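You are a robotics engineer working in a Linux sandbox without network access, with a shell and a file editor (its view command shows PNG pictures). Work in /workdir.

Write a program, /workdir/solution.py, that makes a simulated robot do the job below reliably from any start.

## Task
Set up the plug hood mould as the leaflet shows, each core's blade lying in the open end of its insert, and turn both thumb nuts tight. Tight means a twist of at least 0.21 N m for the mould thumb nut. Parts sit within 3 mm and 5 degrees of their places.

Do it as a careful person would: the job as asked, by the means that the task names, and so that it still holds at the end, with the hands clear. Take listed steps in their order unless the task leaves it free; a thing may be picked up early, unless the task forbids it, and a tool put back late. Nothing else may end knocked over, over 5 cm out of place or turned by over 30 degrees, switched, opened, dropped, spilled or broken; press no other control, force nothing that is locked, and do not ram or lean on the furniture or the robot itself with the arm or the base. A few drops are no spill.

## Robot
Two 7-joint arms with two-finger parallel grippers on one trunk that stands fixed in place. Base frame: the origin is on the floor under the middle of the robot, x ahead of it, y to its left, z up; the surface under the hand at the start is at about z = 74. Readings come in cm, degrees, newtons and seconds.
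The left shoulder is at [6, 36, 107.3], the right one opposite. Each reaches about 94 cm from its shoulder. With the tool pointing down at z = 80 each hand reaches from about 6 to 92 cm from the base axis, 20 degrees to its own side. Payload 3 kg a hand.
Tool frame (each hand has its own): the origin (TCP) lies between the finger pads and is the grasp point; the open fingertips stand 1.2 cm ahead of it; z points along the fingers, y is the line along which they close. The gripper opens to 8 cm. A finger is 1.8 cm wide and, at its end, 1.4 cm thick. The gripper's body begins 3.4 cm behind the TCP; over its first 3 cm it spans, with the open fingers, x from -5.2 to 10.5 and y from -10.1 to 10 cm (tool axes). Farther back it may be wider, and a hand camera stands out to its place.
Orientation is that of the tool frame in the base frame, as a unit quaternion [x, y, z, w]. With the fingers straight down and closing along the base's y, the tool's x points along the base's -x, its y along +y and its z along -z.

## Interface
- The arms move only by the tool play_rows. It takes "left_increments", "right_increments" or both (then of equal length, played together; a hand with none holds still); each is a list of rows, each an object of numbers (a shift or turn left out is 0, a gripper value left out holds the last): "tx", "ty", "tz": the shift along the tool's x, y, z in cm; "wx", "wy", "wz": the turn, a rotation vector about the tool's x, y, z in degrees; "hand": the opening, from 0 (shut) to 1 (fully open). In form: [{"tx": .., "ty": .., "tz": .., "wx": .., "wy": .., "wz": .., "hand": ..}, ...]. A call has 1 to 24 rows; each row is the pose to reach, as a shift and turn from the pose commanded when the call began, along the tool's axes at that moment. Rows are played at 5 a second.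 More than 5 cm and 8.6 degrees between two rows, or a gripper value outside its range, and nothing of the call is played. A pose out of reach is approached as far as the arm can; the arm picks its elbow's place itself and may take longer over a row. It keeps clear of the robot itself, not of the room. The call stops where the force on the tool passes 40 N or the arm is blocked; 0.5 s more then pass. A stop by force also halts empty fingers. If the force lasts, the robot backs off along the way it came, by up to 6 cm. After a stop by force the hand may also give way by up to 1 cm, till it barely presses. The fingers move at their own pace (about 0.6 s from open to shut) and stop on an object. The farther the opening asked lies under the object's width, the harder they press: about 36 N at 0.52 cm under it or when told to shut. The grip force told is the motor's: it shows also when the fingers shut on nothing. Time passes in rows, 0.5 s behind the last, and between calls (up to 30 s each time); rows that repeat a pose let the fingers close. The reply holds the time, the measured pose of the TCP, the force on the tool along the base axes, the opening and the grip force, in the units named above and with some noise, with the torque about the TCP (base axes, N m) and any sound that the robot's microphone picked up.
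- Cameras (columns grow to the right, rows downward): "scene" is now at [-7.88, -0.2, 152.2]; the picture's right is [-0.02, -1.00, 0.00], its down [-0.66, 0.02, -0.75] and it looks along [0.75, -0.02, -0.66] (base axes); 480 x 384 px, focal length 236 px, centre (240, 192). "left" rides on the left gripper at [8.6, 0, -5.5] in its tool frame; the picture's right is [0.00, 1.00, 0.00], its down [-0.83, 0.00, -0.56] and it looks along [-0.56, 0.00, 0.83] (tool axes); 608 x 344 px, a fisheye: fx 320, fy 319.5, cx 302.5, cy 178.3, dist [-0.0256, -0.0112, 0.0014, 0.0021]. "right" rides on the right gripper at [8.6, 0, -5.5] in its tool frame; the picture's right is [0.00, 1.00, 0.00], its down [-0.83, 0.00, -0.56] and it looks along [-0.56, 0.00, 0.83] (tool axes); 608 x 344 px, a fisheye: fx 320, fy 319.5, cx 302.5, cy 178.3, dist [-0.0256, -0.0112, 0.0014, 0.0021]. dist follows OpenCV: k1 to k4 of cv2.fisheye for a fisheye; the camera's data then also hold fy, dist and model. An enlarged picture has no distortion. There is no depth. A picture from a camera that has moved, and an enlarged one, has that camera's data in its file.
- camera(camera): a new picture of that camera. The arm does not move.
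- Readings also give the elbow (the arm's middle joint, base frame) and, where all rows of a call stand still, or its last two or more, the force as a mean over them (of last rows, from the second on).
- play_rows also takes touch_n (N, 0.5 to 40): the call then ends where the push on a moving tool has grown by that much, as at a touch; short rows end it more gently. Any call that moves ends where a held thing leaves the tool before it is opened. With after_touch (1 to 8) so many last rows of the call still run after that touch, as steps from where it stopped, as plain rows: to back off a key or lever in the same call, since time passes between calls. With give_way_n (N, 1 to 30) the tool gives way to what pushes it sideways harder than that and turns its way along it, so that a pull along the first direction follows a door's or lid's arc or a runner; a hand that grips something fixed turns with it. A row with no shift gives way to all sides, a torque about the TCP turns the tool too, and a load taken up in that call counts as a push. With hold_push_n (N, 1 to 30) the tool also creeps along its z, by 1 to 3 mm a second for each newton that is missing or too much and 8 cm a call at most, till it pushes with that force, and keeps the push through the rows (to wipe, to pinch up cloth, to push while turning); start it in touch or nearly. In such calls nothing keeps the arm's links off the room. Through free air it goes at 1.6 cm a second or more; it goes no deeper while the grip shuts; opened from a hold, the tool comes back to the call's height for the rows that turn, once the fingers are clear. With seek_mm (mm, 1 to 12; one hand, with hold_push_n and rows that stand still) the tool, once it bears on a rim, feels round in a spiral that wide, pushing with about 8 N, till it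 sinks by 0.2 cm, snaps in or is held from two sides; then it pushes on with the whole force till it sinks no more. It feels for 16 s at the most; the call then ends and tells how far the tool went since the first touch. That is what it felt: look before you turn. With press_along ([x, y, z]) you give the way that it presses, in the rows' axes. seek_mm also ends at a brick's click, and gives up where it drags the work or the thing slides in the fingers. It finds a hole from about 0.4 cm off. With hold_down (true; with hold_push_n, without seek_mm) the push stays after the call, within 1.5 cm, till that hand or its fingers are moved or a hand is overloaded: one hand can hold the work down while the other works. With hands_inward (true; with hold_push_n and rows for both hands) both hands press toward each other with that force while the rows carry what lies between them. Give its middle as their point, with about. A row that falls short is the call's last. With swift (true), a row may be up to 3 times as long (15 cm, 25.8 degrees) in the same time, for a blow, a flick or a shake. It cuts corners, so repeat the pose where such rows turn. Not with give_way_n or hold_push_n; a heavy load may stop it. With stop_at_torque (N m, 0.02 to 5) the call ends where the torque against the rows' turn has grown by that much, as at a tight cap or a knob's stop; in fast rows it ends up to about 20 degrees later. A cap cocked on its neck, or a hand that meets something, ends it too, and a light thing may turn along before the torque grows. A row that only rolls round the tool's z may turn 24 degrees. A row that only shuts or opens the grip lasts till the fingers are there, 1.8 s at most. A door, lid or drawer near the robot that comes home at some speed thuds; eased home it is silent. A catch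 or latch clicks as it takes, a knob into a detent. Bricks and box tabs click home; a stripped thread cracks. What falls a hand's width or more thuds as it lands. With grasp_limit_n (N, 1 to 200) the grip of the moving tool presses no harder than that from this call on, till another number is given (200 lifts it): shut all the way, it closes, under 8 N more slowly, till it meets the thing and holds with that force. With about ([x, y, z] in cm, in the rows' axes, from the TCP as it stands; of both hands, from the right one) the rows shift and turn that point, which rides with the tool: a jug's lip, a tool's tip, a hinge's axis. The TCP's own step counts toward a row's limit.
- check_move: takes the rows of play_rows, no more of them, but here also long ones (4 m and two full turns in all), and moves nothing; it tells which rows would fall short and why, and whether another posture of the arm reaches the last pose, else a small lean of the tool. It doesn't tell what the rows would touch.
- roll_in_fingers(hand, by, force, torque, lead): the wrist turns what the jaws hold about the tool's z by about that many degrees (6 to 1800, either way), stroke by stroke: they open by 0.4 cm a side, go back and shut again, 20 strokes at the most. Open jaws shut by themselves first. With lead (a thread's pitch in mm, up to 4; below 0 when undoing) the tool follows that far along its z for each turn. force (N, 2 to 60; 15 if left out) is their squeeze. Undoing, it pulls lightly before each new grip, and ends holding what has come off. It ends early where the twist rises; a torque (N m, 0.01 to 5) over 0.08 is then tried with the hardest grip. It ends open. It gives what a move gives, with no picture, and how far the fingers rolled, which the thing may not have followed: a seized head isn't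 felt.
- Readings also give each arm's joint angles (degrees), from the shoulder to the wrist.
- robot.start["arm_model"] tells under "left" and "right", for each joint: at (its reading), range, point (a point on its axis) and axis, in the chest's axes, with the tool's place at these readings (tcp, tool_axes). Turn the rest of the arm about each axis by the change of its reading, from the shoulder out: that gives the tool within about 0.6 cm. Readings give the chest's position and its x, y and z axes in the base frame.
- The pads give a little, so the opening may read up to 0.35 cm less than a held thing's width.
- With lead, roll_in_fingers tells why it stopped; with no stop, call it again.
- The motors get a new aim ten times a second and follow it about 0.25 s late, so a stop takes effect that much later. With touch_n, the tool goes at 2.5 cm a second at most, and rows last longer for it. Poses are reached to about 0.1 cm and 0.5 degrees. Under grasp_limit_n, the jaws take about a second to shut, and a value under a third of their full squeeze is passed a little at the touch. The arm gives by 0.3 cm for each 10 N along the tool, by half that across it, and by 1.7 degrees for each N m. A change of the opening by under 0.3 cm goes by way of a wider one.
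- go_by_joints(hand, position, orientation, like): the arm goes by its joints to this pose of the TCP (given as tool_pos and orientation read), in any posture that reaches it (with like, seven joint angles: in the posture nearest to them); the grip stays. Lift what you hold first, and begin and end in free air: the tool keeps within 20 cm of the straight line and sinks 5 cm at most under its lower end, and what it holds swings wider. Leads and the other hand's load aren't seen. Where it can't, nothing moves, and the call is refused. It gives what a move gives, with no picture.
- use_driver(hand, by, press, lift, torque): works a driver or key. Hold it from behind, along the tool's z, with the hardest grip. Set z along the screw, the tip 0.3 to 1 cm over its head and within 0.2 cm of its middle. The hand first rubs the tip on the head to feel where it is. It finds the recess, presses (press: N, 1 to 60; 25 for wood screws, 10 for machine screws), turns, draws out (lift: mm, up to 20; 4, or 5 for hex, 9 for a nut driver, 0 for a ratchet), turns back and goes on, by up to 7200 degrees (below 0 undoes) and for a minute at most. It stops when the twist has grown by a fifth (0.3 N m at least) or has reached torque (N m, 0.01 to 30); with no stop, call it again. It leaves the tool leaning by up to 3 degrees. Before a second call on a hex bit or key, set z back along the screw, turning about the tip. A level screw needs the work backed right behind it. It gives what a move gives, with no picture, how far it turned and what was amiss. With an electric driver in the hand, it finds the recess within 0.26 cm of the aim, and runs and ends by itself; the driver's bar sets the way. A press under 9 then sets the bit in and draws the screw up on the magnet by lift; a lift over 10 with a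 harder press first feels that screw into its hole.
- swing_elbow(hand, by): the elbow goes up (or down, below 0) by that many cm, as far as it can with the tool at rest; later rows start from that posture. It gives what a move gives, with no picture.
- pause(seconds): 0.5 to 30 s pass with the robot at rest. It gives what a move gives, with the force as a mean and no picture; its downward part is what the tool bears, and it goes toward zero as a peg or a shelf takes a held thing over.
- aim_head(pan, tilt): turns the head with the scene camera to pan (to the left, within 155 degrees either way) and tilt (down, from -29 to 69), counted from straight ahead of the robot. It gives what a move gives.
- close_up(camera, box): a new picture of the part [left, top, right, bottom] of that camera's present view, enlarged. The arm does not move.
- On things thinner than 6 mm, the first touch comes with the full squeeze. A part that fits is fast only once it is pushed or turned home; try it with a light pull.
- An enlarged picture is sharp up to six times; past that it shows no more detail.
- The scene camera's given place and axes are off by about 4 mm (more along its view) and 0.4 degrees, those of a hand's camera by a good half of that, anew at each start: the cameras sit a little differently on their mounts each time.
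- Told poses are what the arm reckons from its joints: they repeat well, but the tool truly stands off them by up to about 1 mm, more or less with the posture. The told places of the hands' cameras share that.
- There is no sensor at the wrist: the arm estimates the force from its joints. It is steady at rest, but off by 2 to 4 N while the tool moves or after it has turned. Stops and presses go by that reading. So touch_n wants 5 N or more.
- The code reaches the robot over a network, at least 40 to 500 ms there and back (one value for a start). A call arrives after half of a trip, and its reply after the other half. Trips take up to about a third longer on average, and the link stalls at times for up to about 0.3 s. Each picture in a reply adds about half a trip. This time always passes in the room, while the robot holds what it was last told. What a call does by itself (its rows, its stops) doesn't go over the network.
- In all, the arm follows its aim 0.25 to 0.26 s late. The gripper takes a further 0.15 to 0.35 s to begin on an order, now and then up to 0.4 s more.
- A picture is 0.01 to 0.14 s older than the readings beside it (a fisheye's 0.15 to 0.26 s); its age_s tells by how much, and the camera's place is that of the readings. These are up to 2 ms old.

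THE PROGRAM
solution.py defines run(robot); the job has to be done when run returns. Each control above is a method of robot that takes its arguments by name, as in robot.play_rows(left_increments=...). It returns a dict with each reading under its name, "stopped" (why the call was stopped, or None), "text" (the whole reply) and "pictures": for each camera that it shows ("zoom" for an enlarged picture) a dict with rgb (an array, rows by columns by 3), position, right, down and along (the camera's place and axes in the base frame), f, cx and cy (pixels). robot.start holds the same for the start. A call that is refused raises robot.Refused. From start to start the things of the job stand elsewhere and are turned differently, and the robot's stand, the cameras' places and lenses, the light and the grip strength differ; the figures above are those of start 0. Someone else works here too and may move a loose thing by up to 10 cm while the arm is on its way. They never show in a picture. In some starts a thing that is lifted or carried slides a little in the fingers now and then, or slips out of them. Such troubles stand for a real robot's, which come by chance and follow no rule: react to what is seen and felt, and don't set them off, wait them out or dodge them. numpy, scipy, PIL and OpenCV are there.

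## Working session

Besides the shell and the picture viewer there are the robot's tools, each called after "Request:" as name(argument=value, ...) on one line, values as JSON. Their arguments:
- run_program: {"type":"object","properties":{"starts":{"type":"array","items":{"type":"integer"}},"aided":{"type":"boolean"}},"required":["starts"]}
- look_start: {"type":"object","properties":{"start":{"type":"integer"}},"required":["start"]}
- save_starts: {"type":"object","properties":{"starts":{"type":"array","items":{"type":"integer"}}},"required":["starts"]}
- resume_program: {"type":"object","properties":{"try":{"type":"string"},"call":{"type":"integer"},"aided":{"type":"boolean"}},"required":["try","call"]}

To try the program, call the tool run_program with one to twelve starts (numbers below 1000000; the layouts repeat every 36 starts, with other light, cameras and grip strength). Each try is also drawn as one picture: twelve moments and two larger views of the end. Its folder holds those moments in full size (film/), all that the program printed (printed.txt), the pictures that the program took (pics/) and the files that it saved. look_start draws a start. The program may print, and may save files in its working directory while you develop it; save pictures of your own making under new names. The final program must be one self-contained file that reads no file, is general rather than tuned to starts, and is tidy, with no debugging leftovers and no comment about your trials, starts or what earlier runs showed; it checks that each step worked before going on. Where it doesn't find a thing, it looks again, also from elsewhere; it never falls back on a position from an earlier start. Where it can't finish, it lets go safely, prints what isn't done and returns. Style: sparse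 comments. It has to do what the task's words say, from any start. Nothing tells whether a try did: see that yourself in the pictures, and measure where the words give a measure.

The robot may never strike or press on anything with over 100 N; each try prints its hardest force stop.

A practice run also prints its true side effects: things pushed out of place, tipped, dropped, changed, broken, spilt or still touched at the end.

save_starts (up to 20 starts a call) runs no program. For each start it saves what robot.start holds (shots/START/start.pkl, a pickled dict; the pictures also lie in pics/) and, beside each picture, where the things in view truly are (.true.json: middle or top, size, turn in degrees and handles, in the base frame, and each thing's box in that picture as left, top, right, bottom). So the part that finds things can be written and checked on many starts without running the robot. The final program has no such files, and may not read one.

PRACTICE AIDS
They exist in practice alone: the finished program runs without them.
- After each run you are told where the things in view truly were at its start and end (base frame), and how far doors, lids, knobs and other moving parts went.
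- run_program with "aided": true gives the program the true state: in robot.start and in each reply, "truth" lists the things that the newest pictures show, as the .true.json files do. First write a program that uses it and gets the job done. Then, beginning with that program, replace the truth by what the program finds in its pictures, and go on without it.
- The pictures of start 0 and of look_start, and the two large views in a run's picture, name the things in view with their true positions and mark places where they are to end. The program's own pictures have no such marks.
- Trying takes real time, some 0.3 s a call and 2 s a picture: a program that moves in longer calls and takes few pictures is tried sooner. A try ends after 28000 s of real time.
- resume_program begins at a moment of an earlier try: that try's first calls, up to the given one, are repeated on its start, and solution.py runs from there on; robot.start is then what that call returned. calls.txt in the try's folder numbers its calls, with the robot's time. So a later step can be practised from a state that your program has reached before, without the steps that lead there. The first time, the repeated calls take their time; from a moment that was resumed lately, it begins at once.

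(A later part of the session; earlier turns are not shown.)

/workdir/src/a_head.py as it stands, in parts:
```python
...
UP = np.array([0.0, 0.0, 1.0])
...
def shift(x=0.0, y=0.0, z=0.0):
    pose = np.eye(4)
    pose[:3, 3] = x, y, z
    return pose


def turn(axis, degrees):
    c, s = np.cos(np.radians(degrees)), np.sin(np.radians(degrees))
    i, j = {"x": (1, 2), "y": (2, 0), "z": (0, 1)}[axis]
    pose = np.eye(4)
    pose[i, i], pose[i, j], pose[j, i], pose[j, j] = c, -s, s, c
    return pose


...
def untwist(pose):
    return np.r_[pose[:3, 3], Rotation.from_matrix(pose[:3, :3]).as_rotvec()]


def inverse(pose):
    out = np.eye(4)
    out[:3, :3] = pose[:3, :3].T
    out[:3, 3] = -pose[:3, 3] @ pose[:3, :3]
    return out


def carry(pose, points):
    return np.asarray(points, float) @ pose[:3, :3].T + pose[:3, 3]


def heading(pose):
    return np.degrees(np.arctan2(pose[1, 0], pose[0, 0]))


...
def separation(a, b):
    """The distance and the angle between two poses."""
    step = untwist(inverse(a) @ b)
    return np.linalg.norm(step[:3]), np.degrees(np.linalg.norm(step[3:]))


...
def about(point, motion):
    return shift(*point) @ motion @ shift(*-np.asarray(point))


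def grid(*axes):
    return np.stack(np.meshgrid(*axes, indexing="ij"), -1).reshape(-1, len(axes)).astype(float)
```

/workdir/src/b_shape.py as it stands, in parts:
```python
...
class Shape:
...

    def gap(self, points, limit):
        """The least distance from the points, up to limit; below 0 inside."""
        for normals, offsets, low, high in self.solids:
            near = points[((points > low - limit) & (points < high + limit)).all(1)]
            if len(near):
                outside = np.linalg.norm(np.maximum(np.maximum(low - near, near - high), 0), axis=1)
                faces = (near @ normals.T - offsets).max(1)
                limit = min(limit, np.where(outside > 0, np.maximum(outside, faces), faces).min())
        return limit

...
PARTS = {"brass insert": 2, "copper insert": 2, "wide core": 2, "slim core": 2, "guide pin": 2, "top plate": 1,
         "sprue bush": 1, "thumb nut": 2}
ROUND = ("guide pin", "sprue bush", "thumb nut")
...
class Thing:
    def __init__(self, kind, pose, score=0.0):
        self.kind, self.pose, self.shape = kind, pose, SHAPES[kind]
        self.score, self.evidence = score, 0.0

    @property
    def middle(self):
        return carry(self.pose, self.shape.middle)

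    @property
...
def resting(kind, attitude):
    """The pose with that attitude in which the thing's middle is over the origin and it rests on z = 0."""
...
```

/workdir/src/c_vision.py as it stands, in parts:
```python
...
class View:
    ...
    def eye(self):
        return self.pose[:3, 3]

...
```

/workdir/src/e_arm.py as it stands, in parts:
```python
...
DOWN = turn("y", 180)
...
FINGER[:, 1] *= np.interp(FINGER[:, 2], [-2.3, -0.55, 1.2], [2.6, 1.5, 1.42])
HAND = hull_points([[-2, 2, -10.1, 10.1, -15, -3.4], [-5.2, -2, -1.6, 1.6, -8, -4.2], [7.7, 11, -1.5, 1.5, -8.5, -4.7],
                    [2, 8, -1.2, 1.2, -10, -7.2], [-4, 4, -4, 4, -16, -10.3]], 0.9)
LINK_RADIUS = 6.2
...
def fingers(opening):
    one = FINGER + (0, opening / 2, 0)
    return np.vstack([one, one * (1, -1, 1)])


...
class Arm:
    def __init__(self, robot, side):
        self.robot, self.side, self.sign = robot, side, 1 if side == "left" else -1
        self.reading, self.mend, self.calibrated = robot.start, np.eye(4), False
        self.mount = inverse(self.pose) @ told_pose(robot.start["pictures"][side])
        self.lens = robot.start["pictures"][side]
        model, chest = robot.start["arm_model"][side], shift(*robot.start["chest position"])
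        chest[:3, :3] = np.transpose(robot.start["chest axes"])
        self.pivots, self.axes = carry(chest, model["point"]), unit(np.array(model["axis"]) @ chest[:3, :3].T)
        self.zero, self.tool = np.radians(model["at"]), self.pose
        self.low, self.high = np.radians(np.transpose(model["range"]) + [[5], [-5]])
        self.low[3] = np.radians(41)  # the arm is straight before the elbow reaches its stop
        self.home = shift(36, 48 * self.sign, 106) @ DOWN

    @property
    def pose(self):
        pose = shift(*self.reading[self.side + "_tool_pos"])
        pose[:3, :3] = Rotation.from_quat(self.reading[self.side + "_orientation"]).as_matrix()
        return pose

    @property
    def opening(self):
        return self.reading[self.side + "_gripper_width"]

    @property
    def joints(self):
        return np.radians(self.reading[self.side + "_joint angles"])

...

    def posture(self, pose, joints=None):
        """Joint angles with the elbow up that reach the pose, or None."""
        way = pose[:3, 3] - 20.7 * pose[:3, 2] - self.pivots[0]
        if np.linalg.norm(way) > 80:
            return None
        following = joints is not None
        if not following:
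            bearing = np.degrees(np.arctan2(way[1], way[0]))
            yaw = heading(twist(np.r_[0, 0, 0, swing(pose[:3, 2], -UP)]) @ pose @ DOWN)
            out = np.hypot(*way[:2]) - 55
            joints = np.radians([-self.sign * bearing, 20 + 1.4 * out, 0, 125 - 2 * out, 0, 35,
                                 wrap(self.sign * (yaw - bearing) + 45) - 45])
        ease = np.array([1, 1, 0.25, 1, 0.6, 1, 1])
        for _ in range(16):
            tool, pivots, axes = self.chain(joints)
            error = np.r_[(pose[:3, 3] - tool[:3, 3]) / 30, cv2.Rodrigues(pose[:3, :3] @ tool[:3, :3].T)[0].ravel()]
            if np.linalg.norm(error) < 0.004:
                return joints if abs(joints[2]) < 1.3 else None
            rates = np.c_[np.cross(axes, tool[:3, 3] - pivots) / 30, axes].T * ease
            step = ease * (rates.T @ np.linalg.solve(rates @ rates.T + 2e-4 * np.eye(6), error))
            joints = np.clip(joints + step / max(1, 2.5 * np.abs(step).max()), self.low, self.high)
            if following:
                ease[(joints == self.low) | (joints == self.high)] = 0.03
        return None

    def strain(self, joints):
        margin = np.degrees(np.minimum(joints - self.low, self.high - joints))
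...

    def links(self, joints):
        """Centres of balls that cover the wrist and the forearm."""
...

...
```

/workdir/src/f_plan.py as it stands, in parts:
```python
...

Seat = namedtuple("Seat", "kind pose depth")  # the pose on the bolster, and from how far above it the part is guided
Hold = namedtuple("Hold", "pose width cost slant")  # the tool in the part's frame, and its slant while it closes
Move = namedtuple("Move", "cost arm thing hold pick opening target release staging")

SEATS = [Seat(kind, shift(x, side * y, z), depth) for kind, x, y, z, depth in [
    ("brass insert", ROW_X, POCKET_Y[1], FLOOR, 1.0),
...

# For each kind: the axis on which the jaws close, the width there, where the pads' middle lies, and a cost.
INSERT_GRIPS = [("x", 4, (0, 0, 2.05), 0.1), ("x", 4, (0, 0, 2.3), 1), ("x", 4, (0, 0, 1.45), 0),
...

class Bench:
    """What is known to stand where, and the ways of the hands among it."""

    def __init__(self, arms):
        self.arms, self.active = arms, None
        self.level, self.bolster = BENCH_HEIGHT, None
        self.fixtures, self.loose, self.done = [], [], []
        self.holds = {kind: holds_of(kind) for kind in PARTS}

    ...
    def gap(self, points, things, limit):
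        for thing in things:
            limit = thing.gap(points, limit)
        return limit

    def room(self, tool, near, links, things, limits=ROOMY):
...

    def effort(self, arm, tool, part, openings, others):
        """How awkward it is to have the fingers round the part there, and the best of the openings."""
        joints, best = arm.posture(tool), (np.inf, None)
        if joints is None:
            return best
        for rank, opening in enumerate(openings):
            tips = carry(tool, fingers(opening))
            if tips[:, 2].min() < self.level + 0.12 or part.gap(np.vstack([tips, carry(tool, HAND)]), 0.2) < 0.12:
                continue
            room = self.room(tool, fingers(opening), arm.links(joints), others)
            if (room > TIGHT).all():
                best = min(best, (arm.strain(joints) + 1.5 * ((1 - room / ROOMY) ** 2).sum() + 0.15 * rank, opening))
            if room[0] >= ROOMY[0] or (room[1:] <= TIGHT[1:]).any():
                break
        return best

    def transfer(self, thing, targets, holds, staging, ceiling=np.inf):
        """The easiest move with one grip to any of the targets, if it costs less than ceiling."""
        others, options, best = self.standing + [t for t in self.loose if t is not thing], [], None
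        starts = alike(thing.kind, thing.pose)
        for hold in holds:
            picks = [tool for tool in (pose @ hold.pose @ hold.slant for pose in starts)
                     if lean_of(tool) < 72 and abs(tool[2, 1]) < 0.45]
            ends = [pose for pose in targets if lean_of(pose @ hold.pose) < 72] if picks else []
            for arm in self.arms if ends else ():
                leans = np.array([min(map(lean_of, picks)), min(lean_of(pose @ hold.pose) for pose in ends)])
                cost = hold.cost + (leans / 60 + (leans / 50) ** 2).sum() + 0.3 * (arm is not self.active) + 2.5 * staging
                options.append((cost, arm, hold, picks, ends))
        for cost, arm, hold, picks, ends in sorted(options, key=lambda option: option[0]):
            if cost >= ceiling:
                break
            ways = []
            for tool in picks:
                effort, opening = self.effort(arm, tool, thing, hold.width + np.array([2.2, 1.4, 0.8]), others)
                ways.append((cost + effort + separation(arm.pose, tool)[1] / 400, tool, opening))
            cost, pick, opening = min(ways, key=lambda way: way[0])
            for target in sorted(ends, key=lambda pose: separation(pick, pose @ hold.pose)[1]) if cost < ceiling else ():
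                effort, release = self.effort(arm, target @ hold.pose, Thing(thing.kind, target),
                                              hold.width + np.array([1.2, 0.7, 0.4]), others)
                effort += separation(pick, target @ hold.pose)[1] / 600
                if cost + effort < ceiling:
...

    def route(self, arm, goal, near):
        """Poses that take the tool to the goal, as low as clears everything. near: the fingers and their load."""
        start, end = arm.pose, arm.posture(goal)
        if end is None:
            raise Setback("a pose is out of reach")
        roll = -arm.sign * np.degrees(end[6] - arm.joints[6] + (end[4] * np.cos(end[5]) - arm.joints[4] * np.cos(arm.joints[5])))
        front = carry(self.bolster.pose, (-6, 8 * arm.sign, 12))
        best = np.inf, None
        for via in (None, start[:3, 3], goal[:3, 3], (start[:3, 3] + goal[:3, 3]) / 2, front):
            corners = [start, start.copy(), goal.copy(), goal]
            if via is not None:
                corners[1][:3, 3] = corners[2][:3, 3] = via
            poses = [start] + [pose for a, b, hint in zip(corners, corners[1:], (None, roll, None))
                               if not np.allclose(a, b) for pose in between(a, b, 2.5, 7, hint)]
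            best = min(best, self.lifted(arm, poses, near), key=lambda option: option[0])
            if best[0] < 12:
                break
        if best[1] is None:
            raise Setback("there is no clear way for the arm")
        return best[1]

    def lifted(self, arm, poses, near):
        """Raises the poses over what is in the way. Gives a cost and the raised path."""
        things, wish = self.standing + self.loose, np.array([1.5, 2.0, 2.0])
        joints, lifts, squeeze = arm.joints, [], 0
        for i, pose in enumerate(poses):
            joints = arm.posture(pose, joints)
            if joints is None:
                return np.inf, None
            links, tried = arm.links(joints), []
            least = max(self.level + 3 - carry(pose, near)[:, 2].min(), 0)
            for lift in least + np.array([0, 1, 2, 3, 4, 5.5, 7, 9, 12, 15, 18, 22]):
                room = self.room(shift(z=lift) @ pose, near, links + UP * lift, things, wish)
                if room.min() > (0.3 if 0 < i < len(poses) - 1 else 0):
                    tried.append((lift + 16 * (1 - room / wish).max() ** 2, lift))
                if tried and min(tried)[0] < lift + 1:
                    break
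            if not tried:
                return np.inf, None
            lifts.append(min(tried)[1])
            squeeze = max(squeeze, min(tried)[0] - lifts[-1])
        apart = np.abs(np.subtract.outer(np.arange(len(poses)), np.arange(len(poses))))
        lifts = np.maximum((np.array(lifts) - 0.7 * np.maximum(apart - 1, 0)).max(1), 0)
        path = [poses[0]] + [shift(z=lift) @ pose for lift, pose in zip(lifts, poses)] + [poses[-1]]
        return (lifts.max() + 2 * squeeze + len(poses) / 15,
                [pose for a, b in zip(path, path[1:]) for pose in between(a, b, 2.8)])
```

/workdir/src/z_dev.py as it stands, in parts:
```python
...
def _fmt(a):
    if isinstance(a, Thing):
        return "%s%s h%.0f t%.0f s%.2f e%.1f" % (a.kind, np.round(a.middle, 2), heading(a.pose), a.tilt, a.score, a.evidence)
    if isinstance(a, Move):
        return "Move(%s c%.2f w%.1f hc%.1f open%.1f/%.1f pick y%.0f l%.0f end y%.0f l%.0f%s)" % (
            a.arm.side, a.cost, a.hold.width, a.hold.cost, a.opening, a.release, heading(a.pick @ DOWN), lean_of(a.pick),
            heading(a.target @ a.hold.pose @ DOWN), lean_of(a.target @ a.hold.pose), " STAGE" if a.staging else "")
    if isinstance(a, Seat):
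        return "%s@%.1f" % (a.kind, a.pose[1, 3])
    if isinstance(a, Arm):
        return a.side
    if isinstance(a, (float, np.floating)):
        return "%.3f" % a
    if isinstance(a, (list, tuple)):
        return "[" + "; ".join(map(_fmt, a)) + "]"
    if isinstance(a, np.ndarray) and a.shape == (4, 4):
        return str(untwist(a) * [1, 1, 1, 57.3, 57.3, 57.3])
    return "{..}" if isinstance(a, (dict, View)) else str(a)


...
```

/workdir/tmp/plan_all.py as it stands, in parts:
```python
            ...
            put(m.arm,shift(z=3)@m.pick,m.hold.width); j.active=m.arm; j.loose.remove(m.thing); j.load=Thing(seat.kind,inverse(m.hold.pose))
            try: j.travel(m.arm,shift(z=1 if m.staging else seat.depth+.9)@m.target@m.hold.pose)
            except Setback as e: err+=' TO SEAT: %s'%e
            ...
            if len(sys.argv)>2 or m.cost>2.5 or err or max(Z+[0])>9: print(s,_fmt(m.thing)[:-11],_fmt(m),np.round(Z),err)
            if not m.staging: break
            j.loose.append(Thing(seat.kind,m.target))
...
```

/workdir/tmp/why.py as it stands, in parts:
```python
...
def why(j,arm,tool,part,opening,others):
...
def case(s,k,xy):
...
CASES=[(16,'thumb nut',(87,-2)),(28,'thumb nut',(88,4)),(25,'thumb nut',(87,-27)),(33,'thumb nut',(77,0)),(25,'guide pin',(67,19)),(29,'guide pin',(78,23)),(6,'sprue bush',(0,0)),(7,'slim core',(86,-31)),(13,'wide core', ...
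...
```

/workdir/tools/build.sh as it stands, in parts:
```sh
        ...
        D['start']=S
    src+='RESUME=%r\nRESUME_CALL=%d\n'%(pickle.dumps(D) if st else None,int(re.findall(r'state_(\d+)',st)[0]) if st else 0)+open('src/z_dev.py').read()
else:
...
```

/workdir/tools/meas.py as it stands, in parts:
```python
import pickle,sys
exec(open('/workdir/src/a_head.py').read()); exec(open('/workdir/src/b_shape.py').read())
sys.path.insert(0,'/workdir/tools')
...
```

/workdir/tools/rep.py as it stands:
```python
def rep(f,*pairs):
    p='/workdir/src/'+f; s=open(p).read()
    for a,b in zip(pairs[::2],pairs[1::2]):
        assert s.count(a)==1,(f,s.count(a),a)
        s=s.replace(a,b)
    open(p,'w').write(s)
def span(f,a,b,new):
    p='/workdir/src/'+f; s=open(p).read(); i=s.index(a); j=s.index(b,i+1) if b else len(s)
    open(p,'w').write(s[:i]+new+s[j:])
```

```bash
cd /workdir && cp -r src tmp/src_v1 && python3 - <<'E'
exec(open('tools/rep.py').read())
span('f_plan.py','Seat = namedtuple','SEATS = [','''Seat = namedtuple("Seat", "kind pose depth")  # the pose on the bolster, and from how far above it the part is guided
Hold = namedtuple("Hold", "pose width cost slant")  # the tool in the part's frame, and its further slant while it closes
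Move = namedtuple("Move", "cost arm thing hold pick opening target release way")  # way: "seat", "shift" or "drag"

''')
span('f_plan.py','# For each kind: the axis','class Bench','''# Two opposite faces of a part: a frame between them with y across, the width, their extent in x and z, the best point.
Grip = namedtuple("Grip", "frame width face best cost")
CROSSWISE, LENGTHWISE = np.eye(4), turn("z", 90)


def core_grips(blade):
    return [Grip(CROSSWISE, 1.6, (-0.8, 0.8, 0, 3.2), (0, 2.6), 0), Grip(LENGTHWISE, 1.6, (-0.8, 0.8, 3, 3.2), (0, 3.3), 0.7),
            Grip(shift(1.8) @ LENGTHWISE, 5.2, (-blade, blade, 1.9, 2.1), (0, 2), 0.7),
            *[Grip(CROSSWISE, 2 * blade, (2.8, 4.4, 1.9, 2.1), (x, 2), x / 3) for x in (3, 4.1)]]


INSERT_GRIPS = [Grip(LENGTHWISE, 4, (-1.2, 1.2, 0, 2), (0, 1.6), 0), Grip(CROSSWISE, 2.4, (-2, 2, 0, 2), (0, 1.6), 0.2)]
GRIPS = {"brass insert": INSERT_GRIPS, "copper insert": INSERT_GRIPS, "wide core": core_grips(0.58),
         "slim core": core_grips(0.33), "guide pin": [Grip(CROSSWISE, 1.2, (0, 0, 0.3, 3.3), (0, 2.8), 0)],
         "top plate": [Grip(LENGTHWISE, 4.4, (x - 0.3, x + 0.3, 0.4, 1.6), (x, 1.5), abs(x) / 10) for x in (0, -7, 7, -11, 11)],
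         "sprue bush": [Grip(CROSSWISE, 2.8, (0, 0, 1.1, 2.45), (0, 2.1), 0)],
         "thumb nut": [Grip(CROSSWISE, 3, (0, 0, 0.53, 1.57), (0, 1.4), 0)]}
PAD, HOVER, MOST_LEAN = 0.33, 6.0, 68
TIGHT, ROOMY = np.array([0.06, 0.45, 0.3]), np.array([0.6, 2.0, 3.0])  # room for the fingers, the hand and the arm


def holds_between(kind, floors, square):
    """Holds that keep the hand above two planes of the part's frame: the surface it leaves and the one it goes to."""
    holds, ticks = [], np.arange(-12, 13) * 0.15
    offsets = grid([0] if square and kind in ("top plate", "thumb nut") else ticks, [0], ticks)
    for grip in GRIPS[kind]:
        x0, x1, z0, z1 = grip.face
        points, planes = offsets + (grip.best[0], 0, grip.best[1]), floors @ grip.frame
        heights = points @ planes[:, :3].T + planes[:, 3]
        slants = [0] if square else [0, -6, 6, -12, 12] if grip.width > 2 else [0, -10, 10, -20, 20, -30, 30]
        for flip, pitch, slant in itertools.product((0, 180), np.arange(0, 360, 7.5), slants):
            attitude = turn("z", flip) @ turn("y", pitch)
            ups = planes[:, :3] @ (attitude @ turn("x", slant))[:3, :3]
            if ups[:, 2].max() > -np.cos(np.radians(MOST_LEAN)):
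                continue
            free = heights + ((fingers(grip.width + 0.8 + 0.6 * bool(slant)) - UP * PAD) @ ups.T).min(0)
            pads = points + np.array([-0.5, 0.5])[:, None, None] * grip.width * np.tan(np.radians(slant)) * attitude[:3, 2]
            overhang = np.abs((np.clip(pads, (x0, 0, z0), (x1, 0, z1)) - pads) @ attitude[:3, :3]).max((0, 2))
            cost = (grip.cost + 0.4 * np.linalg.norm(offsets, axis=1) + 2.5 * overhang + (1 + abs(slant) / 15) * bool(slant)
                    + 2 * np.maximum(0.4 - free, 0).sum(1))
            cost[(free.min(1) < 0.13) | (overhang > 0.48)] = np.inf
            if cost.min() < np.inf:
                half = turn("x", slant / 2)  # the part may or may not square itself to slanted pads
                holds += [Hold(grip.frame @ shift(*points[i]) @ attitude @ half @ shift(z=-PAD), grip.width, cost[i],
                               about(UP * PAD, half)) for i in {(cost - k * free.sum(1)).argmin() for k in (0, 0.8, 5)}]
    return holds


def lean_of(tools):
    return np.degrees(np.arccos(np.clip(-tools[..., 2, 2], -1, 1)))


def alike(kind, pose):
    """The poses in which the part looks the same and has a level y axis if it is round."""
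    if kind not in ROUND:
        return [pose, pose @ turn("z", 180)] if kind == "top plate" else [pose]
    if abs(pose[2, 2]) > 0.98:
        return [pose @ turn("z", spin - heading(pose)) for spin in range(0, 360, 15)]
    return [pose @ turn("z", np.degrees(np.arctan2(pose[2, 1], pose[2, 0])))]


''')
span('f_plan.py','    def effort(self','    def route(self','''    def effort(self, arm, tool, part, openings, others):
        """How awkward it is to have the fingers round the part there, and the best of the openings."""
        best, hand = (np.inf, None), carry(tool, HAND)
        if hand[:, 2].min() < self.level + TIGHT[1] or self.gap(hand, others + [part], TIGHT[1]) < TIGHT[1]:
            return best
        distance, angle = separation(arm.pose, tool)
        joints = arm.posture(tool, arm.joints if distance < 9 and angle < 20 else None)
        if joints is None:
            return best
        for rank, opening in enumerate(openings):
            tips = carry(tool, fingers(opening))
            if tips[:, 2].min() < self.level + 0.12 or part.gap(tips, 0.2) < 0.12:
                continue
            room = self.room(tool, fingers(opening), arm.links(joints), others)
            if (room > TIGHT).all():
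                best = min(best, (arm.strain(joints) + 1.5 * ((1 - room / ROOMY) ** 2).sum() + 0.15 * rank, opening))
            if room[0] >= ROOMY[0] or (room[1:] <= TIGHT[1:]).any():
                break
        return best

    def others(self, thing):
        return self.standing + [other for other in self.loose if other is not thing]

    def landing(self, arm, thing, hold, start, targets):
        """The easiest target for a held part: the effort, the target and the opening that lets go."""
        best = np.inf, None, None
        for turning, i in sorted((separation(start, pose @ hold.pose)[1] / 600, i) for i, pose in enumerate(targets)):
            if turning < best[0] and arm.reaches(targets[i] @ hold.pose):
                effort, release = self.effort(arm, targets[i] @ hold.pose, Thing(thing.kind, targets[i]),
                                              hold.width + np.array([1.2, 0.7, 0.4]), self.others(thing))
                if effort + turning < best[0]:
                    best = effort + turning, targets[i], release
        return best

    def transfer(self, thing, targets, floor, way, ceiling=np.inf):
        """The easiest move with one grip to any of the targets, which are all tilted alike, if it costs under ceiling."""
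        starts, options, best = np.array(alike(thing.kind, thing.pose)), [], None
        floors = np.array([starts[0][2] - (0, 0, 0, thing.bottom), targets[0][2] - (0, 0, 0, floor)])
        most = {"thumb nut": 1, "top plate": 8}.get(thing.kind, 62) if way == "seat" else MOST_LEAN
        for hold in holds_between(thing.kind, floors, way == "seat"):
            picks, ends = starts[:(len(starts) + 1) // 2] @ hold.pose @ hold.slant, np.array(targets) @ hold.pose
            leans = np.array([lean_of(picks[0]), lean_of(ends[0])])
            if leans[1] > most or abs(hold.pose[1, 3]) > 3 and way != "drag":
                continue
            cost = hold.cost + (leans / 60 + (leans / 50) ** 2).sum() + 2.5 * (way != "seat")
            options += [(cost + 0.3 * (arm is not self.active), arm, hold, picks[arm.reaches(picks)])
                        for arm in self.arms if arm.reaches(picks).any() and arm.reaches(ends).any()]
        others = self.others(thing)
        for cost, arm, hold, picks in sorted(options, key=lambda option: option[0]):
            if cost >= ceiling:
                break
            if thing.shape.gap(carry(hold.pose @ inverse(hold.slant), fingers(hold.width + 0.3)), 0.1) < 0.1:
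                continue
            ways = []
            for tool in picks:
                effort, opening = self.effort(arm, tool, thing, hold.width + np.array([2.2, 1.4, 0.8]), others)
                ways.append((cost + effort + separation(arm.pose, tool)[1] / 400, tool, opening))
            cost, pick, opening = min(ways, key=lambda option: option[0])
            effort, target, release = self.landing(arm, thing, hold, pick, targets if cost < ceiling else [])
            if cost + effort < ceiling:
                best = Move(cost + effort, arm, thing, hold, pick, opening, target, release, way)
                ceiling = 0.93 * best.cost
        return best

    def free_poses(self, thing, attitude):
        """Poses at a free spot in front of the bolster, or beside it."""
        others, long = self.others(thing), thing.kind == "top plate"
        outline = grid([0], np.linspace(-12, 12, 13) if long else [0], [1])
        spots = carry(self.bolster.pose, grid(np.arange(-22, 5, 2), np.arange(-24, 25, 2), [0]))
        wish = 0.8 * carry(self.bolster.pose, (-18, 0, 0)) + 0.2 * thing.middle
        spot = max(spots, key=lambda at: 8 * self.gap(at + outline, others, 7) - np.linalg.norm(at - wish))
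        yaws = range(0, 360, 180 if long else 15)
        if "core" in thing.kind and attitude[2, 2] > 0.99:
            yaws = range(-105, 106, 15)
        return [shift(spot[0], spot[1], self.level) @ resting(thing.kind, turn("z", yaw) @ attitude) for yaw in yaws]

    def slid_poses(self, thing, distance):
        """The poses that the part can be drawn to, that far toward the robot."""
        others, outline = self.others(thing), carry(thing.pose, thing.shape.points)
        slides = [distance * turn("z", bearing)[:3, 0] for bearing in (180, 155, 205, 130, 230)]
        return [shift(*slide) @ thing.pose for slide in slides if self.gap(outline + slide, [self.bolster], 3) > 1.2
                and all(self.gap(outline + t * slide, others, 1) > 0.5 for t in np.linspace(0.2, 1, 6))]

    def plan(self, thing, seat):
        """A move to the seat or, where no grip suits both ends, to a spot from which it goes better."""
        floor = seat.pose[2, 3] + self.level + (seat.depth if seat.depth < 2 else 0)
        move = self.transfer(thing, alike(thing.kind, self.bolster.pose @ seat.pose), floor, "seat")
        if not move or move.cost > 3:
            move = self.relocation(thing, np.eye(4), move.cost if move else np.inf) or move
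        sides = [("y", 90), ("y", -90)] if thing.kind in ROUND else [("x", 90), ("x", -90), ("y", -90)]
        for side in sides if thing.tilt > 100 else ():
            move = move or self.relocation(thing, turn(*side))
        for distance in (9, 7, 5.5, 4, 2.5) if thing.kind == "top plate" else ():
            for target in self.slid_poses(thing, distance):
                move = move or self.transfer(thing, [target], self.level, "drag")
        return move or thing.tilt > 10 and self.relocation(thing, alike(thing.kind, thing.pose)[0]) or None

    def relocation(self, thing, attitude, ceiling=np.inf):
        return self.transfer(thing, self.free_poses(thing, attitude), self.level, "shift", ceiling)

''')
rep('b_shape.py','''    def gap(self, points, limit):
        near = points[np.linalg.norm(points - self.middle''','''    @property
    def bottom(self):
        return carry(self.pose, self.shape.corners)[:, 2].min()

    def gap(self, points, limit):
        near = points[np.linalg.norm(points - self.middle''',
'''        self.score, self.evidence = score, 0.0

    @property
    def middle(self):
        return carry(self.pose, self.shape.middle)
''','''        self.score, self.evidence, self.middle = score, 0.0, carry(pose, self.shape.middle)
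''')
rep('f_plan.py','''        for thing in things:
            limit = thing.gap(points, limit)
        return limit
''','''        low, high = points.min(0), points.max(0)
        for thing in things:
            if max((low - thing.high).max(), (thing.low - high).max()) < max(limit, 0):
                limit = thing.gap(points, limit)
        return limit
''')
rep('b_shape.py','''    @property
    def bottom(self):
        return carry(self.pose, self.shape.corners)[:, 2].min()

''','','''carry(pose, self.shape.middle)

    @property
    def tilt''','''carry(pose, self.shape.middle)
        corners = carry(pose, self.shape.corners)
        self.low, self.high = corners.min(0), corners.max(0)

    @property
    def tilt''')
rep('f_plan.py','thing.bottom','thing.low[2]','least = max(self.level + 3 -','least = max(self.level + 4.6 -')
rep('e_arm.py','''[[-2, 2, -10.1, 10.1, -15, -3.4]''','''[[-2, 2, -10.1, 10.1, -10.7, -3.4]''','[-4, 4, -4, 4, -16, -10.3]','[-4.4, 4.4, -4.4, 4.4, -16, -10.3]',
'''    def posture(self, pose, joints=None):''','''    def reaches(self, poses):
        """A quick test: whether the wrist can be near enough to the shoulder."""
        way = poses[..., :3, 3] - 20.7 * poses[..., :3, 2] - self.pivots[0]
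        along = (way * poses[..., :3, 2]).sum(-1)
        return np.hypot(along, np.sqrt((way ** 2).sum(-1) - along ** 2) - 8.8) < 71.5

    def posture(self, pose, joints=None):''','''        if np.linalg.norm(way) > 80:
''','''        if not self.reaches(pose):
''','self.reading, self.mend, self.calibrated = robot.start, np.eye(4), False','self.reading, self.mend = robot.start, np.eye(4)')
rep('z_dev.py','" STAGE" if a.staging else ""','" " + a.way.upper() + " sl%.0f" % (2 * np.degrees(untwist(a.hold.slant)[3])) + " at%s" % np.round(carry(a.hold.pose, UP * PAD), 2)')
E
sed -i 's/if m.staging else/if m.way!="seat" else/; s/if not m.staging: break/if m.way=="seat": break/' tmp/plan_all.py
cat > tmp/t6.py <<'E'
exec(open('/workdir/tmp/why.py').read().split("if __name__")[0])
for s,k,xy in CASES+[(s,'top plate',(0,0)) for s in (3,8,16,29,35)]+[(10,k,(60,0)) for k in PARTS]:
    j,t,seat=case(s,k,xy)
    if s in(25,29): j.fixtures=[f for f in j.fixtures if f.kind!='pin block']
    for n in range(4):
        t0=time.time(); m=j.plan(t,seat); print(s if n==0 else '  ',_fmt(t)[:-11],_fmt(m),'%.1fs'%(time.time()-t0),flush=True)
        if not m or m.way=='seat': break
        j.loose.remove(t); t=Thing(k,m.target); j.loose.append(t)
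E
OMP_NUM_THREADS=1 python3 tmp/t6.py
```

```text
Traceback (most recent call last):
  File "/workdir/tmp/t6.py", line 3, in <module>
    j,t,seat=case(s,k,xy)
             ~~~~^^^^^^^^
  File "<string>", line 14, in case
  File "<string>", line 33, in true_job
  File "/workdir/src/g_job.py", line 14, in __init__
    super().__init__([Arm(robot, "left"), Arm(robot, "right")])
    ~~~~~~~~~~~~~~~~^^^^^^^^^^^^^^^^^^^^^^^^^^^^^^^^^^^^^^^^^^^
  File "/workdir/src/f_plan.py", line 85, in __init__
    self.holds = {kind: holds_of(kind) for kind in PARTS}
                        ^^^^^^^^
NameError: name 'holds_of' is not defined
```

```bash
cd /workdir && sed -i '/self.holds = {kind/d' src/f_plan.py && OMP_NUM_THREADS=1 python3 tmp/t6.py
```

```text
16 thumb nut[87.1  -1.8  74.78] h-22 t0 Move(right c7.91 w3.0 hc0.4 open5.2/4.2 pick y-150 l38 end y135 l38 SHIFT sl0 at[0.  0.  1.7]) 0.2s
   thumb nut[56.   -6.   74.78] h-45 t0 Move(right c0.40 w3.0 hc0.0 open5.2/4.2 pick y-0 l0 end y-45 l0 SEAT sl0 at[0.  0.  1.4]) 0.2s
28 thumb nut[88.    3.9  74.78] h11 t0 Move(left c7.98 w3.0 hc0.4 open5.2/4.2 pick y165 l38 end y-135 l38 SHIFT sl0 at[0.  0.  1.7]) 0.2s
   thumb nut[56.    7.   74.78] h-135 t0 Move(left c0.40 w3.0 hc0.0 open5.2/4.2 pick y-0 l0 end y-45 l0 SEAT sl0 at[0.  0.  1.4]) 0.3s
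25 thumb nut[ 86.7  -27.1   74.78] h122 t0 Move(right c7.64 w3.0 hc2.4 open5.2/4.2 pick y180 l10 end y180 l8 SHIFT sl-6 at[0.15 0.   1.7 ]) 0.4s
   thumb nut[51.   -7.   74.78] h0 t0 Move(left c0.40 w3.0 hc0.0 open5.2/4.2 pick y0 l0 end y-45 l0 SEAT sl0 at[0.  0.  1.4]) 0.3s
33 thumb nut[77.    0.4  74.78] h-153 t0 Move(left c4.87 w3.0 hc1.3 open5.2/4.2 pick y-0 l0 end y0 l0 SHIFT sl0 at[0. 0. 2.]) 0.3s
   thumb nut[56.   -4.   74.78] h0 t0 Move(right c0.40 w3.0 hc0.0 open5.2/4.2 pick y0 l0 end y-45 l0 SEAT sl0 at[0.  0.  1.4]) 0.2s
25 guide pin[66.8 19.5 74.6] h-158 t90 Move(left c5.04 w1.2 hc2.2 open3.4/2.4 pick y22 l0 end y22 l0 SHIFT sl0 at[0.45 0.   2.8 ]) 0.1s
   guide pin[49.   3.  74.6] h-41 t90 Move(left c5.04 w1.2 hc2.2 open3.4/2.4 pick y22 l0 end y22 l0 SHIFT sl0 at[0.45 0.   2.8 ]) 0.1s
   guide pin[45.  -1.  74.6] h22 t90 Move(left c5.04 w1.2 hc2.2 open3.4/2.4 pick y22 l0 end y22 l0 SHIFT sl0 at[0.45 0.   2.8 ]) 0.1s
   guide pin[45.  -1.  74.6] h22 t90 Move(left c5.04 w1.2 hc2.2 open3.4/2.4 pick y22 l0 end y22 l0 SHIFT sl0 at[0.45 0.   2.8 ]) 0.1s
29 guide pin[77.9 23.2 74.6] h-73 t90 Move(left c5.22 w1.2 hc2.2 open3.4/2.4 pick y-73 l0 end y-43 l0 SHIFT sl0 at[0.45 0.   2.8 ]) 0.1s
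   guide pin[56.   3.  74.6] h74 t90 Move(left c5.09 w1.2 hc2.2 open3.4/2.4 pick y-43 l0 end y-43 l0 SHIFT sl0 at[0.45 0.   2.8 ]) 0.1s
   guide pin[52.  -1.  74.6] h137 t90 Move(left c5.46 w1.2 hc2.2 open3.4/2.4 pick y137 l0 end y152 l0 SHIFT sl0 at[0.45 0.   2.8 ]) 0.1s
   guide pin[50.  -1.  74.6] h152 t90 Move(left c5.37 w1.2 hc2.2 open3.4/2.4 pick y152 l0 end y152 l0 SHIFT sl0 at[0.45 0.   2.8 ]) 0.1s
6 sprue bush[ 74.1  -37.9   75.39] h-91 t90 Move(right c5.24 w2.8 hc0.3 open5.0/4.0 pick y-91 l15 end y-16 l15 SHIFT sl0 at[0.  0.  2.1]) 0.2s
   sprue bush[ 51.   -17.    75.39] h101 t90 Move(left c2.84 w2.8 hc0.0 open5.0/4.0 pick y-16 l0 end y-16 l0 SHIFT sl0 at[0.  0.  2.1]) 0.3s
   sprue bush[ 47.   -13.    75.39] h164 t90 Move(right c5.77 w2.8 hc1.2 open5.0/4.0 pick y-16 l38 end y135 l52 SEAT sl0 at[0.15 0.   2.7 ]) 0.3s
7 slim core[ 86.6 -31.2  75.6] h155 t0 Move(right c5.41 w0.7 hc1.4 open2.9/1.9 pick y-25 l8 end y75 l8 SHIFT sl0 at[4.1 0.  2. ]) 0.8s
   slim core[ 51.  -12.   75.6] h-105 t0 Move(left c1.45 w1.6 hc0.0 open3.8/2.0 pick y-105 l0 end y0 l0 SEAT sl0 at[0.  0.  2.6]) 0.2s
13 wide core[ 88.3 -37.   75.6] h149 t0 Move(right c8.51 w1.2 hc1.4 open3.4/2.4 pick y149 l38 end y-75 l38 SHIFT sl0 at[4.1 0.  2. ]) 0.7s
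   wide core[ 45.  -19.   75.6] h-75 t0 Move(left c0.67 w1.6 hc0.0 open3.8/2.8 pick y-75 l0 end y0 l0 SEAT sl0 at[0.  0.  2.6]) 0.1s
35 wide core[ 93.5 -33.5  75.6] h-175 t0 None 0.6s
16 slim core[ 88.5 -32.2  75.6] h-81 t0 Move(right c6.62 w1.6 hc1.8 open3.8/2.8 pick y99 l12 end y105 l9 SHIFT sl10 at[0.   0.   3.05]) 0.6s
   slim core[ 56.  -12.   75.6] h-75 t0 Move(left c1.30 w1.6 hc0.0 open3.8/2.0 pick y-75 l0 end y0 l0 SEAT sl0 at[0.  0.  2.6]) 0.2s
23 slim core[ 86.7 -26.5  75.6] h-133 t0 Move(right c6.70 w1.6 hc1.7 open3.8/2.8 pick y47 l12 end y75 l9 SHIFT sl10 at[0.  0.  2.6]) 0.7s
   slim core[51.  -5.  75.6] h-105 t0 Move(left c1.45 w1.6 hc0.0 open3.8/2.0 pick y-105 l0 end y0 l0 SEAT sl0 at[0.  0.  2.6]) 0.2s
1 wide core[ 83.2 -26.6  75.6] h160 t0 Move(right c7.72 w1.2 hc3.0 open3.4/2.4 pick y160 l12 end y45 l9 SHIFT sl-10 at[4.1 0.  2. ]) 0.9s
   wide core[43.  -5.  75.6] h45 t0 Move(right c0.55 w1.6 hc0.0 open3.8/2.8 pick y45 l0 end y0 l0 SEAT sl0 at[0.  0.  2.6]) 0.1s
3 top plate[81.1  0.3 74.8] h-4 t0 Move(left c7.18 w4.4 hc0.9 open6.6/4.8 pick y86 l22 end y86 l22 DRAG sl0 at[0.   7.   1.65]) 0.7s
   top plate[76.6  -5.06 74.8 ] h-4 t0 None 0.6s
8 top plate[80.  -6.  74.8] h0 t0 Move(right c4.96 w4.4 hc0.2 open6.6/5.6 pick y90 l8 end y90 l8 SHIFT sl0 at[0.   0.   1.65]) 0.4s
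   top plate[56.  -6.  74.8] h0 t0 Move(right c2.27 w4.4 hc0.0 open6.6/5.6 pick y90 l0 end y90 l0 SEAT sl0 at[0.  0.  1.5]) 0.2s
16 top plate[79.8 -6.2 74.8] h-3 t0 Move(right c4.87 w4.4 hc0.2 open6.6/5.6 pick y87 l8 end y90 l8 SHIFT sl0 at[0.   0.   1.65]) 0.4s
   top plate[56.  -6.  74.8] h0 t0 Move(right c2.27 w4.4 hc0.0 open6.6/5.6 pick y90 l0 end y90 l0 SEAT sl0 at[0.  0.  1.5]) 0.2s
29 top plate[79.5 -1.8 74.8] h0 t0 Move(right c4.56 w4.4 hc0.0 open6.6/5.6 pick y90 l15 end y90 l15 SHIFT sl0 at[0.  0.  1.5]) 0.3s
   top plate[50.  -1.  74.8] h0 t0 Move(right c1.57 w4.4 hc0.0 open6.6/5.6 pick y90 l0 end y90 l0 SEAT sl0 at[0.  0.  1.5]) 0.2s
35 top plate[83.2 -4.5 74.8] h-175 t0 Move(right c7.58 w4.4 hc3.5 open6.6/5.6 pick y-85 l6 end y-85 l3 DRAG sl-6 at[ 0.   11.    1.65]) 0.6s
   top plate[78.7  -9.86 74.8 ] h-175 t0 Move(right c2.16 w4.4 hc0.0 open6.6/5.6 pick y95 l0 end y90 l0 SEAT sl0 at[0.  0.  1.5]) 0.1s
10 brass insert[53.1  7.1 75. ] h31 t0 Move(right c2.00 w4.0 hc0.9 open5.4/5.2 pick y121 l0 end y90 l0 SEAT sl0 at[0.  0.  2.2]) 0.2s
10 copper insert[59.1 10.6 75. ] h-13 t0 Move(right c1.80 w4.0 hc0.9 open6.2/5.2 pick y77 l0 end y90 l0 SEAT sl0 at[0.  0.  2.2]) 0.1s
10 wide core[ 71.3 -27.8  75.6] h-105 t0 Move(right c0.91 w1.6 hc0.2 open3.8/2.8 pick y75 l0 end y180 l0 SEAT sl0 at[0.  0.  3.2]) 0.1s
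10 slim core[ 48.8 -13.6  75.6] h-78 t0 Move(left c1.31 w1.6 hc0.0 open3.8/2.0 pick y-78 l0 end y0 l0 SEAT sl0 at[0.  0.  2.6]) 0.2s
10 guide pin[52.9  2.4 76.1] h149 t0 Move(right c0.84 w1.2 hc0.2 open3.4/2.4 pick y-0 l0 end y90 l0 SEAT sl0 at[0.   0.   3.25]) 1.7s
10 top plate[72.7 -6.9 74.8] h1 t0 Move(right c1.81 w4.4 hc0.0 open5.8/5.6 pick y91 l0 end y90 l0 SEAT sl0 at[0.  0.  1.5]) 0.2s
10 sprue bush[ 79.7  -31.6   75.22] h122 t0 Move(right c1.46 w2.8 hc0.1 open5.0/4.0 pick y-75 l0 end y-60 l0 SEAT sl0 at[0.  0.  2.4]) 0.3s
10 thumb nut[ 80.   -19.    74.78] h-73 t0 Move(right c0.44 w3.0 hc0.0 open5.2/4.2 pick y30 l0 end y45 l0 SEAT sl0 at[0.  0.  1.4]) 0.1s
```

```bash
cd /workdir && python3 - <<'E'
exec(open('tools/rep.py').read())
rep('f_plan.py','''    holds, ticks = [], np.arange(-12, 13) * 0.15
    offsets = grid([0] if square and kind in ("top plate", "thumb nut") else ticks, [0], ticks)
''','''    holds, ticks = [], np.arange(-22, 13) * 0.1
    offsets = grid([0] if square and kind in ("top plate", "thumb nut") else ticks[10:], [0], ticks)
''','''        heights = points @''','''        points = points[np.linalg.norm(np.clip(points, (x0, 0, z0), (x1, 0, z1)) - points, axis=1) < 0.85]
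        astray = np.linalg.norm(points[:, ::2] - grip.best, axis=1)
        heights = points @''','''            overhang = np.abs((np.clip(pads, (x0, 0, z0), (x1, 0, z1)) - pads) @ attitude[:3, :3]).max((0, 2))
            cost = (grip.cost + 0.4 * np.linalg.norm(offsets, axis=1) + 2.5 * overhang''','''            beside = np.abs((np.clip(pads, (x0, 0, z0), (x1, 0, z1)) - pads) @ attitude[:3, :3:2])
            overhang = (beside.max(2) - 0.35 * beside.min(2)).max(0)
            cost = (grip.cost + 0.4 * astray + 2.5 * overhang''',
'''key=lambda at: 8 * self.gap(at + outline, others, 7) - np.linalg.norm(at - wish))''','''key=lambda at: 8 * self.gap(at + outline, others, 6) + 3 * self.gap(at + outline, self.standing, 13)
                   - np.linalg.norm(at - wish))''')
span('f_plan.py','    def plan(self','    def route(self','''    def seating(self, thing, seat):
        floor = seat.pose[2, 3] + self.level + (seat.depth if seat.depth < 2 else 0)
        return self.transfer(thing, alike(thing.kind, self.bolster.pose @ seat.pose), floor, "seat")

    def relocation(self, thing, attitude, ceiling=np.inf):
        return self.transfer(thing, self.free_poses(thing, attitude), self.level, "shift", ceiling)

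    def drag(self, thing, seat):
        """A move that draws the plate nearer by one end, if it can to where its middle is within reach."""
        moves, place = [], self.loose.index(thing)
        for target in (pose for distance in (9, 7, 5.5, 4, 2.5) for pose in self.slid_poses(thing, distance)):
            move = self.transfer(thing, [target], self.level, "drag")
            if move:
                self.loose[place] = Thing(thing.kind, target)
                after = self.seating(self.loose[place], seat) or self.relocation(self.loose[place], np.eye(4))
                self.loose[place] = thing
                moves.append(move._replace(cost=move.cost + (after.cost if after else target[0, 3])))
        return min(moves, key=lambda move: move.cost, default=None)

    def plan(self, thing, seat):
        """A move to the seat or, where no grip suits both ends, to a spot from which it goes better."""
        move = self.seating(thing, seat)
        if not move or move.cost > 3:
            move = self.relocation(thing, np.eye(4), move.cost if move else np.inf) or move
        if not move and thing.kind == "top plate":
            return self.drag(thing, seat)
        sides = [("y", 90), ("y", -90)] if thing.kind in ROUND else [("x", 90), ("x", -90), ("y", -90)]
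        for side in sides if thing.tilt > 100 else ():
            move = move or self.relocation(thing, turn(*side))
        if not move and thing.tilt > 10:
            move = self.relocation(thing, alike(thing.kind, thing.pose)[0])
        return move

''')
E
cat > tmp/t7.py <<'E'
exec(open('/workdir/tmp/why.py').read().split("if __name__")[0])
j,t,seat=case(35,'wide core',(93,-33)); a=j.arms[1]; others=j.others(t)
for x in (4.1,):
  for yaw in (0,180,90,-90,30,-30,150,-150):
    print('yaw',yaw)
    for side in (-40,-30,-20,-10,0,10):
        row=[]
        for fwd in (15,22,30,38,45,55):
            tool=shift(*carry(t.pose,(x,0,2.6)))@turn('y',-fwd)@turn('x',side)@turn('z',yaw+5)@DOWN
            row.append(why(j,a,tool,Thing('guide pin',shift()),2.4,others))
        print('  %4d'%side,' '.join('%-12s'%r for r in row))
E
OMP_NUM_THREADS=1 python3 tmp/t7.py; OMP_NUM_THREADS=1 python3 tmp/t6.py | grep -E "pin|plate|bush"
```

```text
yaw 0
   -40 far          far          far          far          table        bolster:h   
   -30 far          far          table        table        bolster:h    bolster:h   
   -20 far          far          rack:h       bolster:h    bolster:h    bolster:h   
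   -10 far          rack:h       rack:h       bolster:h    bolster:h    bolster:h   
     0 far          rack:h       rack:h       bolster:h    bolster:h    bolster:h   
    10 far          rack:h       rack:h       bolster:h    bolster:h    bolster:h   
yaw 180
   -40 far          far          far          far          table        bolster:h   
   -30 far          far          table        table        bolster:h    bolster:h   
   -20 far          far          rack:h       rack:h       bolster:h    bolster:h   
   -10 far          rack:h       rack:h       rack:h       rack:h       bolster:a   
     0 far          rack:h       rack:h       rack:h       rack:h       rack:h      
    10 far          rack:h       rack:h       ik           ik           ik          
yaw 90
   -40 far          far          far          far          table        table       
   -30 far          far          table        table        table        table       
   -20 far          far          table        table        table        table       
   -10 far          rack:a       bolster:h    table        table        table       
     0 far          rack:h       bolster:h    table        table        table       
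    10 far          rack:h       bolster:h    table        table        table       
yaw -90
   -40 far          far          far          far          ik           ik          
   -30 far          far          ik           ik           ik           ik          
   -20 far          far          ik           ik           ik           ik          
   -10 far          rack:a       bolster:h    ik           ik           ik          
     0 far          rack:h       bolster:h    table        table        table       
    10 far          rack:h       bolster:h    table        table        table       
yaw 30
   -40 far          far          far          far          table        table       
   -30 far          far          table        table        table        table       
   -20 far          far          table        table        table        table       
   -10 far          bush block:h bush block:h table        table        table       
     0 far          rack:h       bush block:h bolster:h    bolster:h    table       
    10 far          rack:h       rack:h       bolster:h    bolster:h    bolster:h   
yaw -30
   -40 far          far          far          far          bolster:h    ik          
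   -30 far          far          bolster:h    bolster:h    bolster:h    ik          
   -20 far          far          bolster:h    bolster:h    bolster:h    ik          
   -10 far          rack:h       bush block:h bolster:h    bolster:h    bolster:h   
     0 far          rack:h       bush block:h bolster:h    bolster:h    bolster:h   
    10 far          rack:h       rack:h       bolster:h    bolster:h    bolster:h   
yaw 150
   -40 far          far          far          far          bolster:h    bolster:h   
   -30 far          far          leaflet:h    leaflet:h    leaflet:h    bolster:h   
   -20 far          far          leaflet:h    rack:h       rack:h       bolster:h   
   -10 far          rack:h       rack:h       rack:h       rack:h       bolster:h   
     0 far          rack:h       rack:h       rack:f       rack:f       bolster:h   
    10 far          rack:h       rack:h       bolster:h    bolster:h    bolster:h   
yaw -150
   -40 far          far          far          far          table        table       
   -30 far          far          table        table        table        table       
   -20 far          far          table        table        table        table       
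   -10 far          leaflet:h    bush block:h table        table        table       
     0 far          ik           ik           ik           bolster:h    table       
    10 far          ik           ik           ik           ik           ik          
25 guide pin[66.8 19.5 74.6] h-158 t90 Move(left c4.76 w1.2 hc1.8 open3.4/2.4 pick y22 l0 end y22 l0 SHIFT sl0 at[0.6 0.  3.9]) 0.3s
   guide pin[45.   3.  74.6] h-41 t90 Move(right c8.03 w1.2 hc1.8 open3.4/2.4 pick y-158 l45 end y90 l45 SEAT sl0 at[0.8 0.  3.3]) 0.3s
29 guide pin[77.9 23.2 74.6] h-73 t90 Move(left c4.74 w1.2 hc1.8 open3.4/2.4 pick y-73 l0 end y-73 l0 SHIFT sl0 at[0.6 0.  3.9]) 0.3s
   guide pin[50.   3.  74.6] h44 t90 Move(right c7.30 w1.2 hc1.8 open3.4/2.4 pick y-73 l45 end y90 l45 SEAT sl0 at[0.8 0.  3.3]) 0.3s
6 sprue bush[ 74.1  -37.9   75.39] h-91 t90 Move(right c5.08 w2.8 hc0.3 open5.0/4.0 pick y-91 l15 end y-166 l15 SHIFT sl0 at[0.1 0.  2.1]) 0.4s
   sprue bush[ 45.   -17.    75.39] h-49 t90 Move(left c6.51 w2.8 hc1.1 open5.0/4.0 pick y-166 l38 end y-135 l52 SEAT sl0 at[0.1 0.  2.7]) 0.5s
3 top plate[81.1  0.3 74.8] h-4 t0 Move(right c8.33 w4.4 hc1.3 open6.6/5.6 pick y-94 l38 end y-90 l38 SHIFT sl0 at[0.  0.4 2.4]) 0.4s
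   top plate[50.  -1.  74.8] h0 t0 Move(right c1.57 w4.4 hc0.0 open6.6/5.6 pick y90 l0 end y90 l0 SEAT sl0 at[0.  0.  1.5]) 0.2s
8 top plate[80.  -6.  74.8] h0 t0 Move(right c3.54 w4.4 hc1.4 open6.6/5.6 pick y90 l8 end y90 l8 SEAT sl0 at[0.  0.  2.1]) 0.5s
16 top plate[79.8 -6.2 74.8] h-3 t0 Move(right c3.45 w4.4 hc1.4 open6.6/5.6 pick y87 l8 end y90 l8 SEAT sl0 at[0.  0.  2.1]) 0.5s
29 top plate[79.5 -1.8 74.8] h0 t0 Move(right c4.56 w4.4 hc0.0 open6.6/5.6 pick y90 l15 end y90 l15 SHIFT sl0 at[0.  0.  1.5]) 0.4s
   top plate[50.  -1.  74.8] h0 t0 Move(right c1.57 w4.4 hc0.0 open6.6/5.6 pick y90 l0 end y90 l0 SEAT sl0 at[0.  0.  1.5]) 0.2s
35 top plate[83.2 -4.5 74.8] h-175 t0 Move(right c9.72 w4.4 hc3.4 open6.6/5.6 pick y-85 l6 end y-85 l3 DRAG sl-6 at[ 0.  10.5  1.7]) 9.0s
   top plate[78.7  -9.86 74.8 ] h-175 t0 Move(right c2.16 w4.4 hc0.0 open6.6/5.6 pick y95 l0 end y90 l0 SEAT sl0 at[0.  0.  1.5]) 0.2s
10 guide pin[52.9  2.4 76.1] h149 t0 Move(right c0.84 w1.2 hc0.2 open3.4/2.4 pick y-0 l0 end y90 l0 SEAT sl0 at[0.  0.  3.3]) 1.6s
10 top plate[72.7 -6.9 74.8] h1 t0 Move(right c1.81 w4.4 hc0.0 open5.8/5.6 pick y91 l0 end y90 l0 SEAT sl0 at[0.  0.  1.5]) 0.2s
10 sprue bush[ 79.7  -31.6   75.22] h122 t0 Move(right c1.33 w2.8 hc0.3 open5.0/4.0 pick y-75 l8 end y-45 l8 SEAT sl0 at[0.  0.  2.5]) 0.2s
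```

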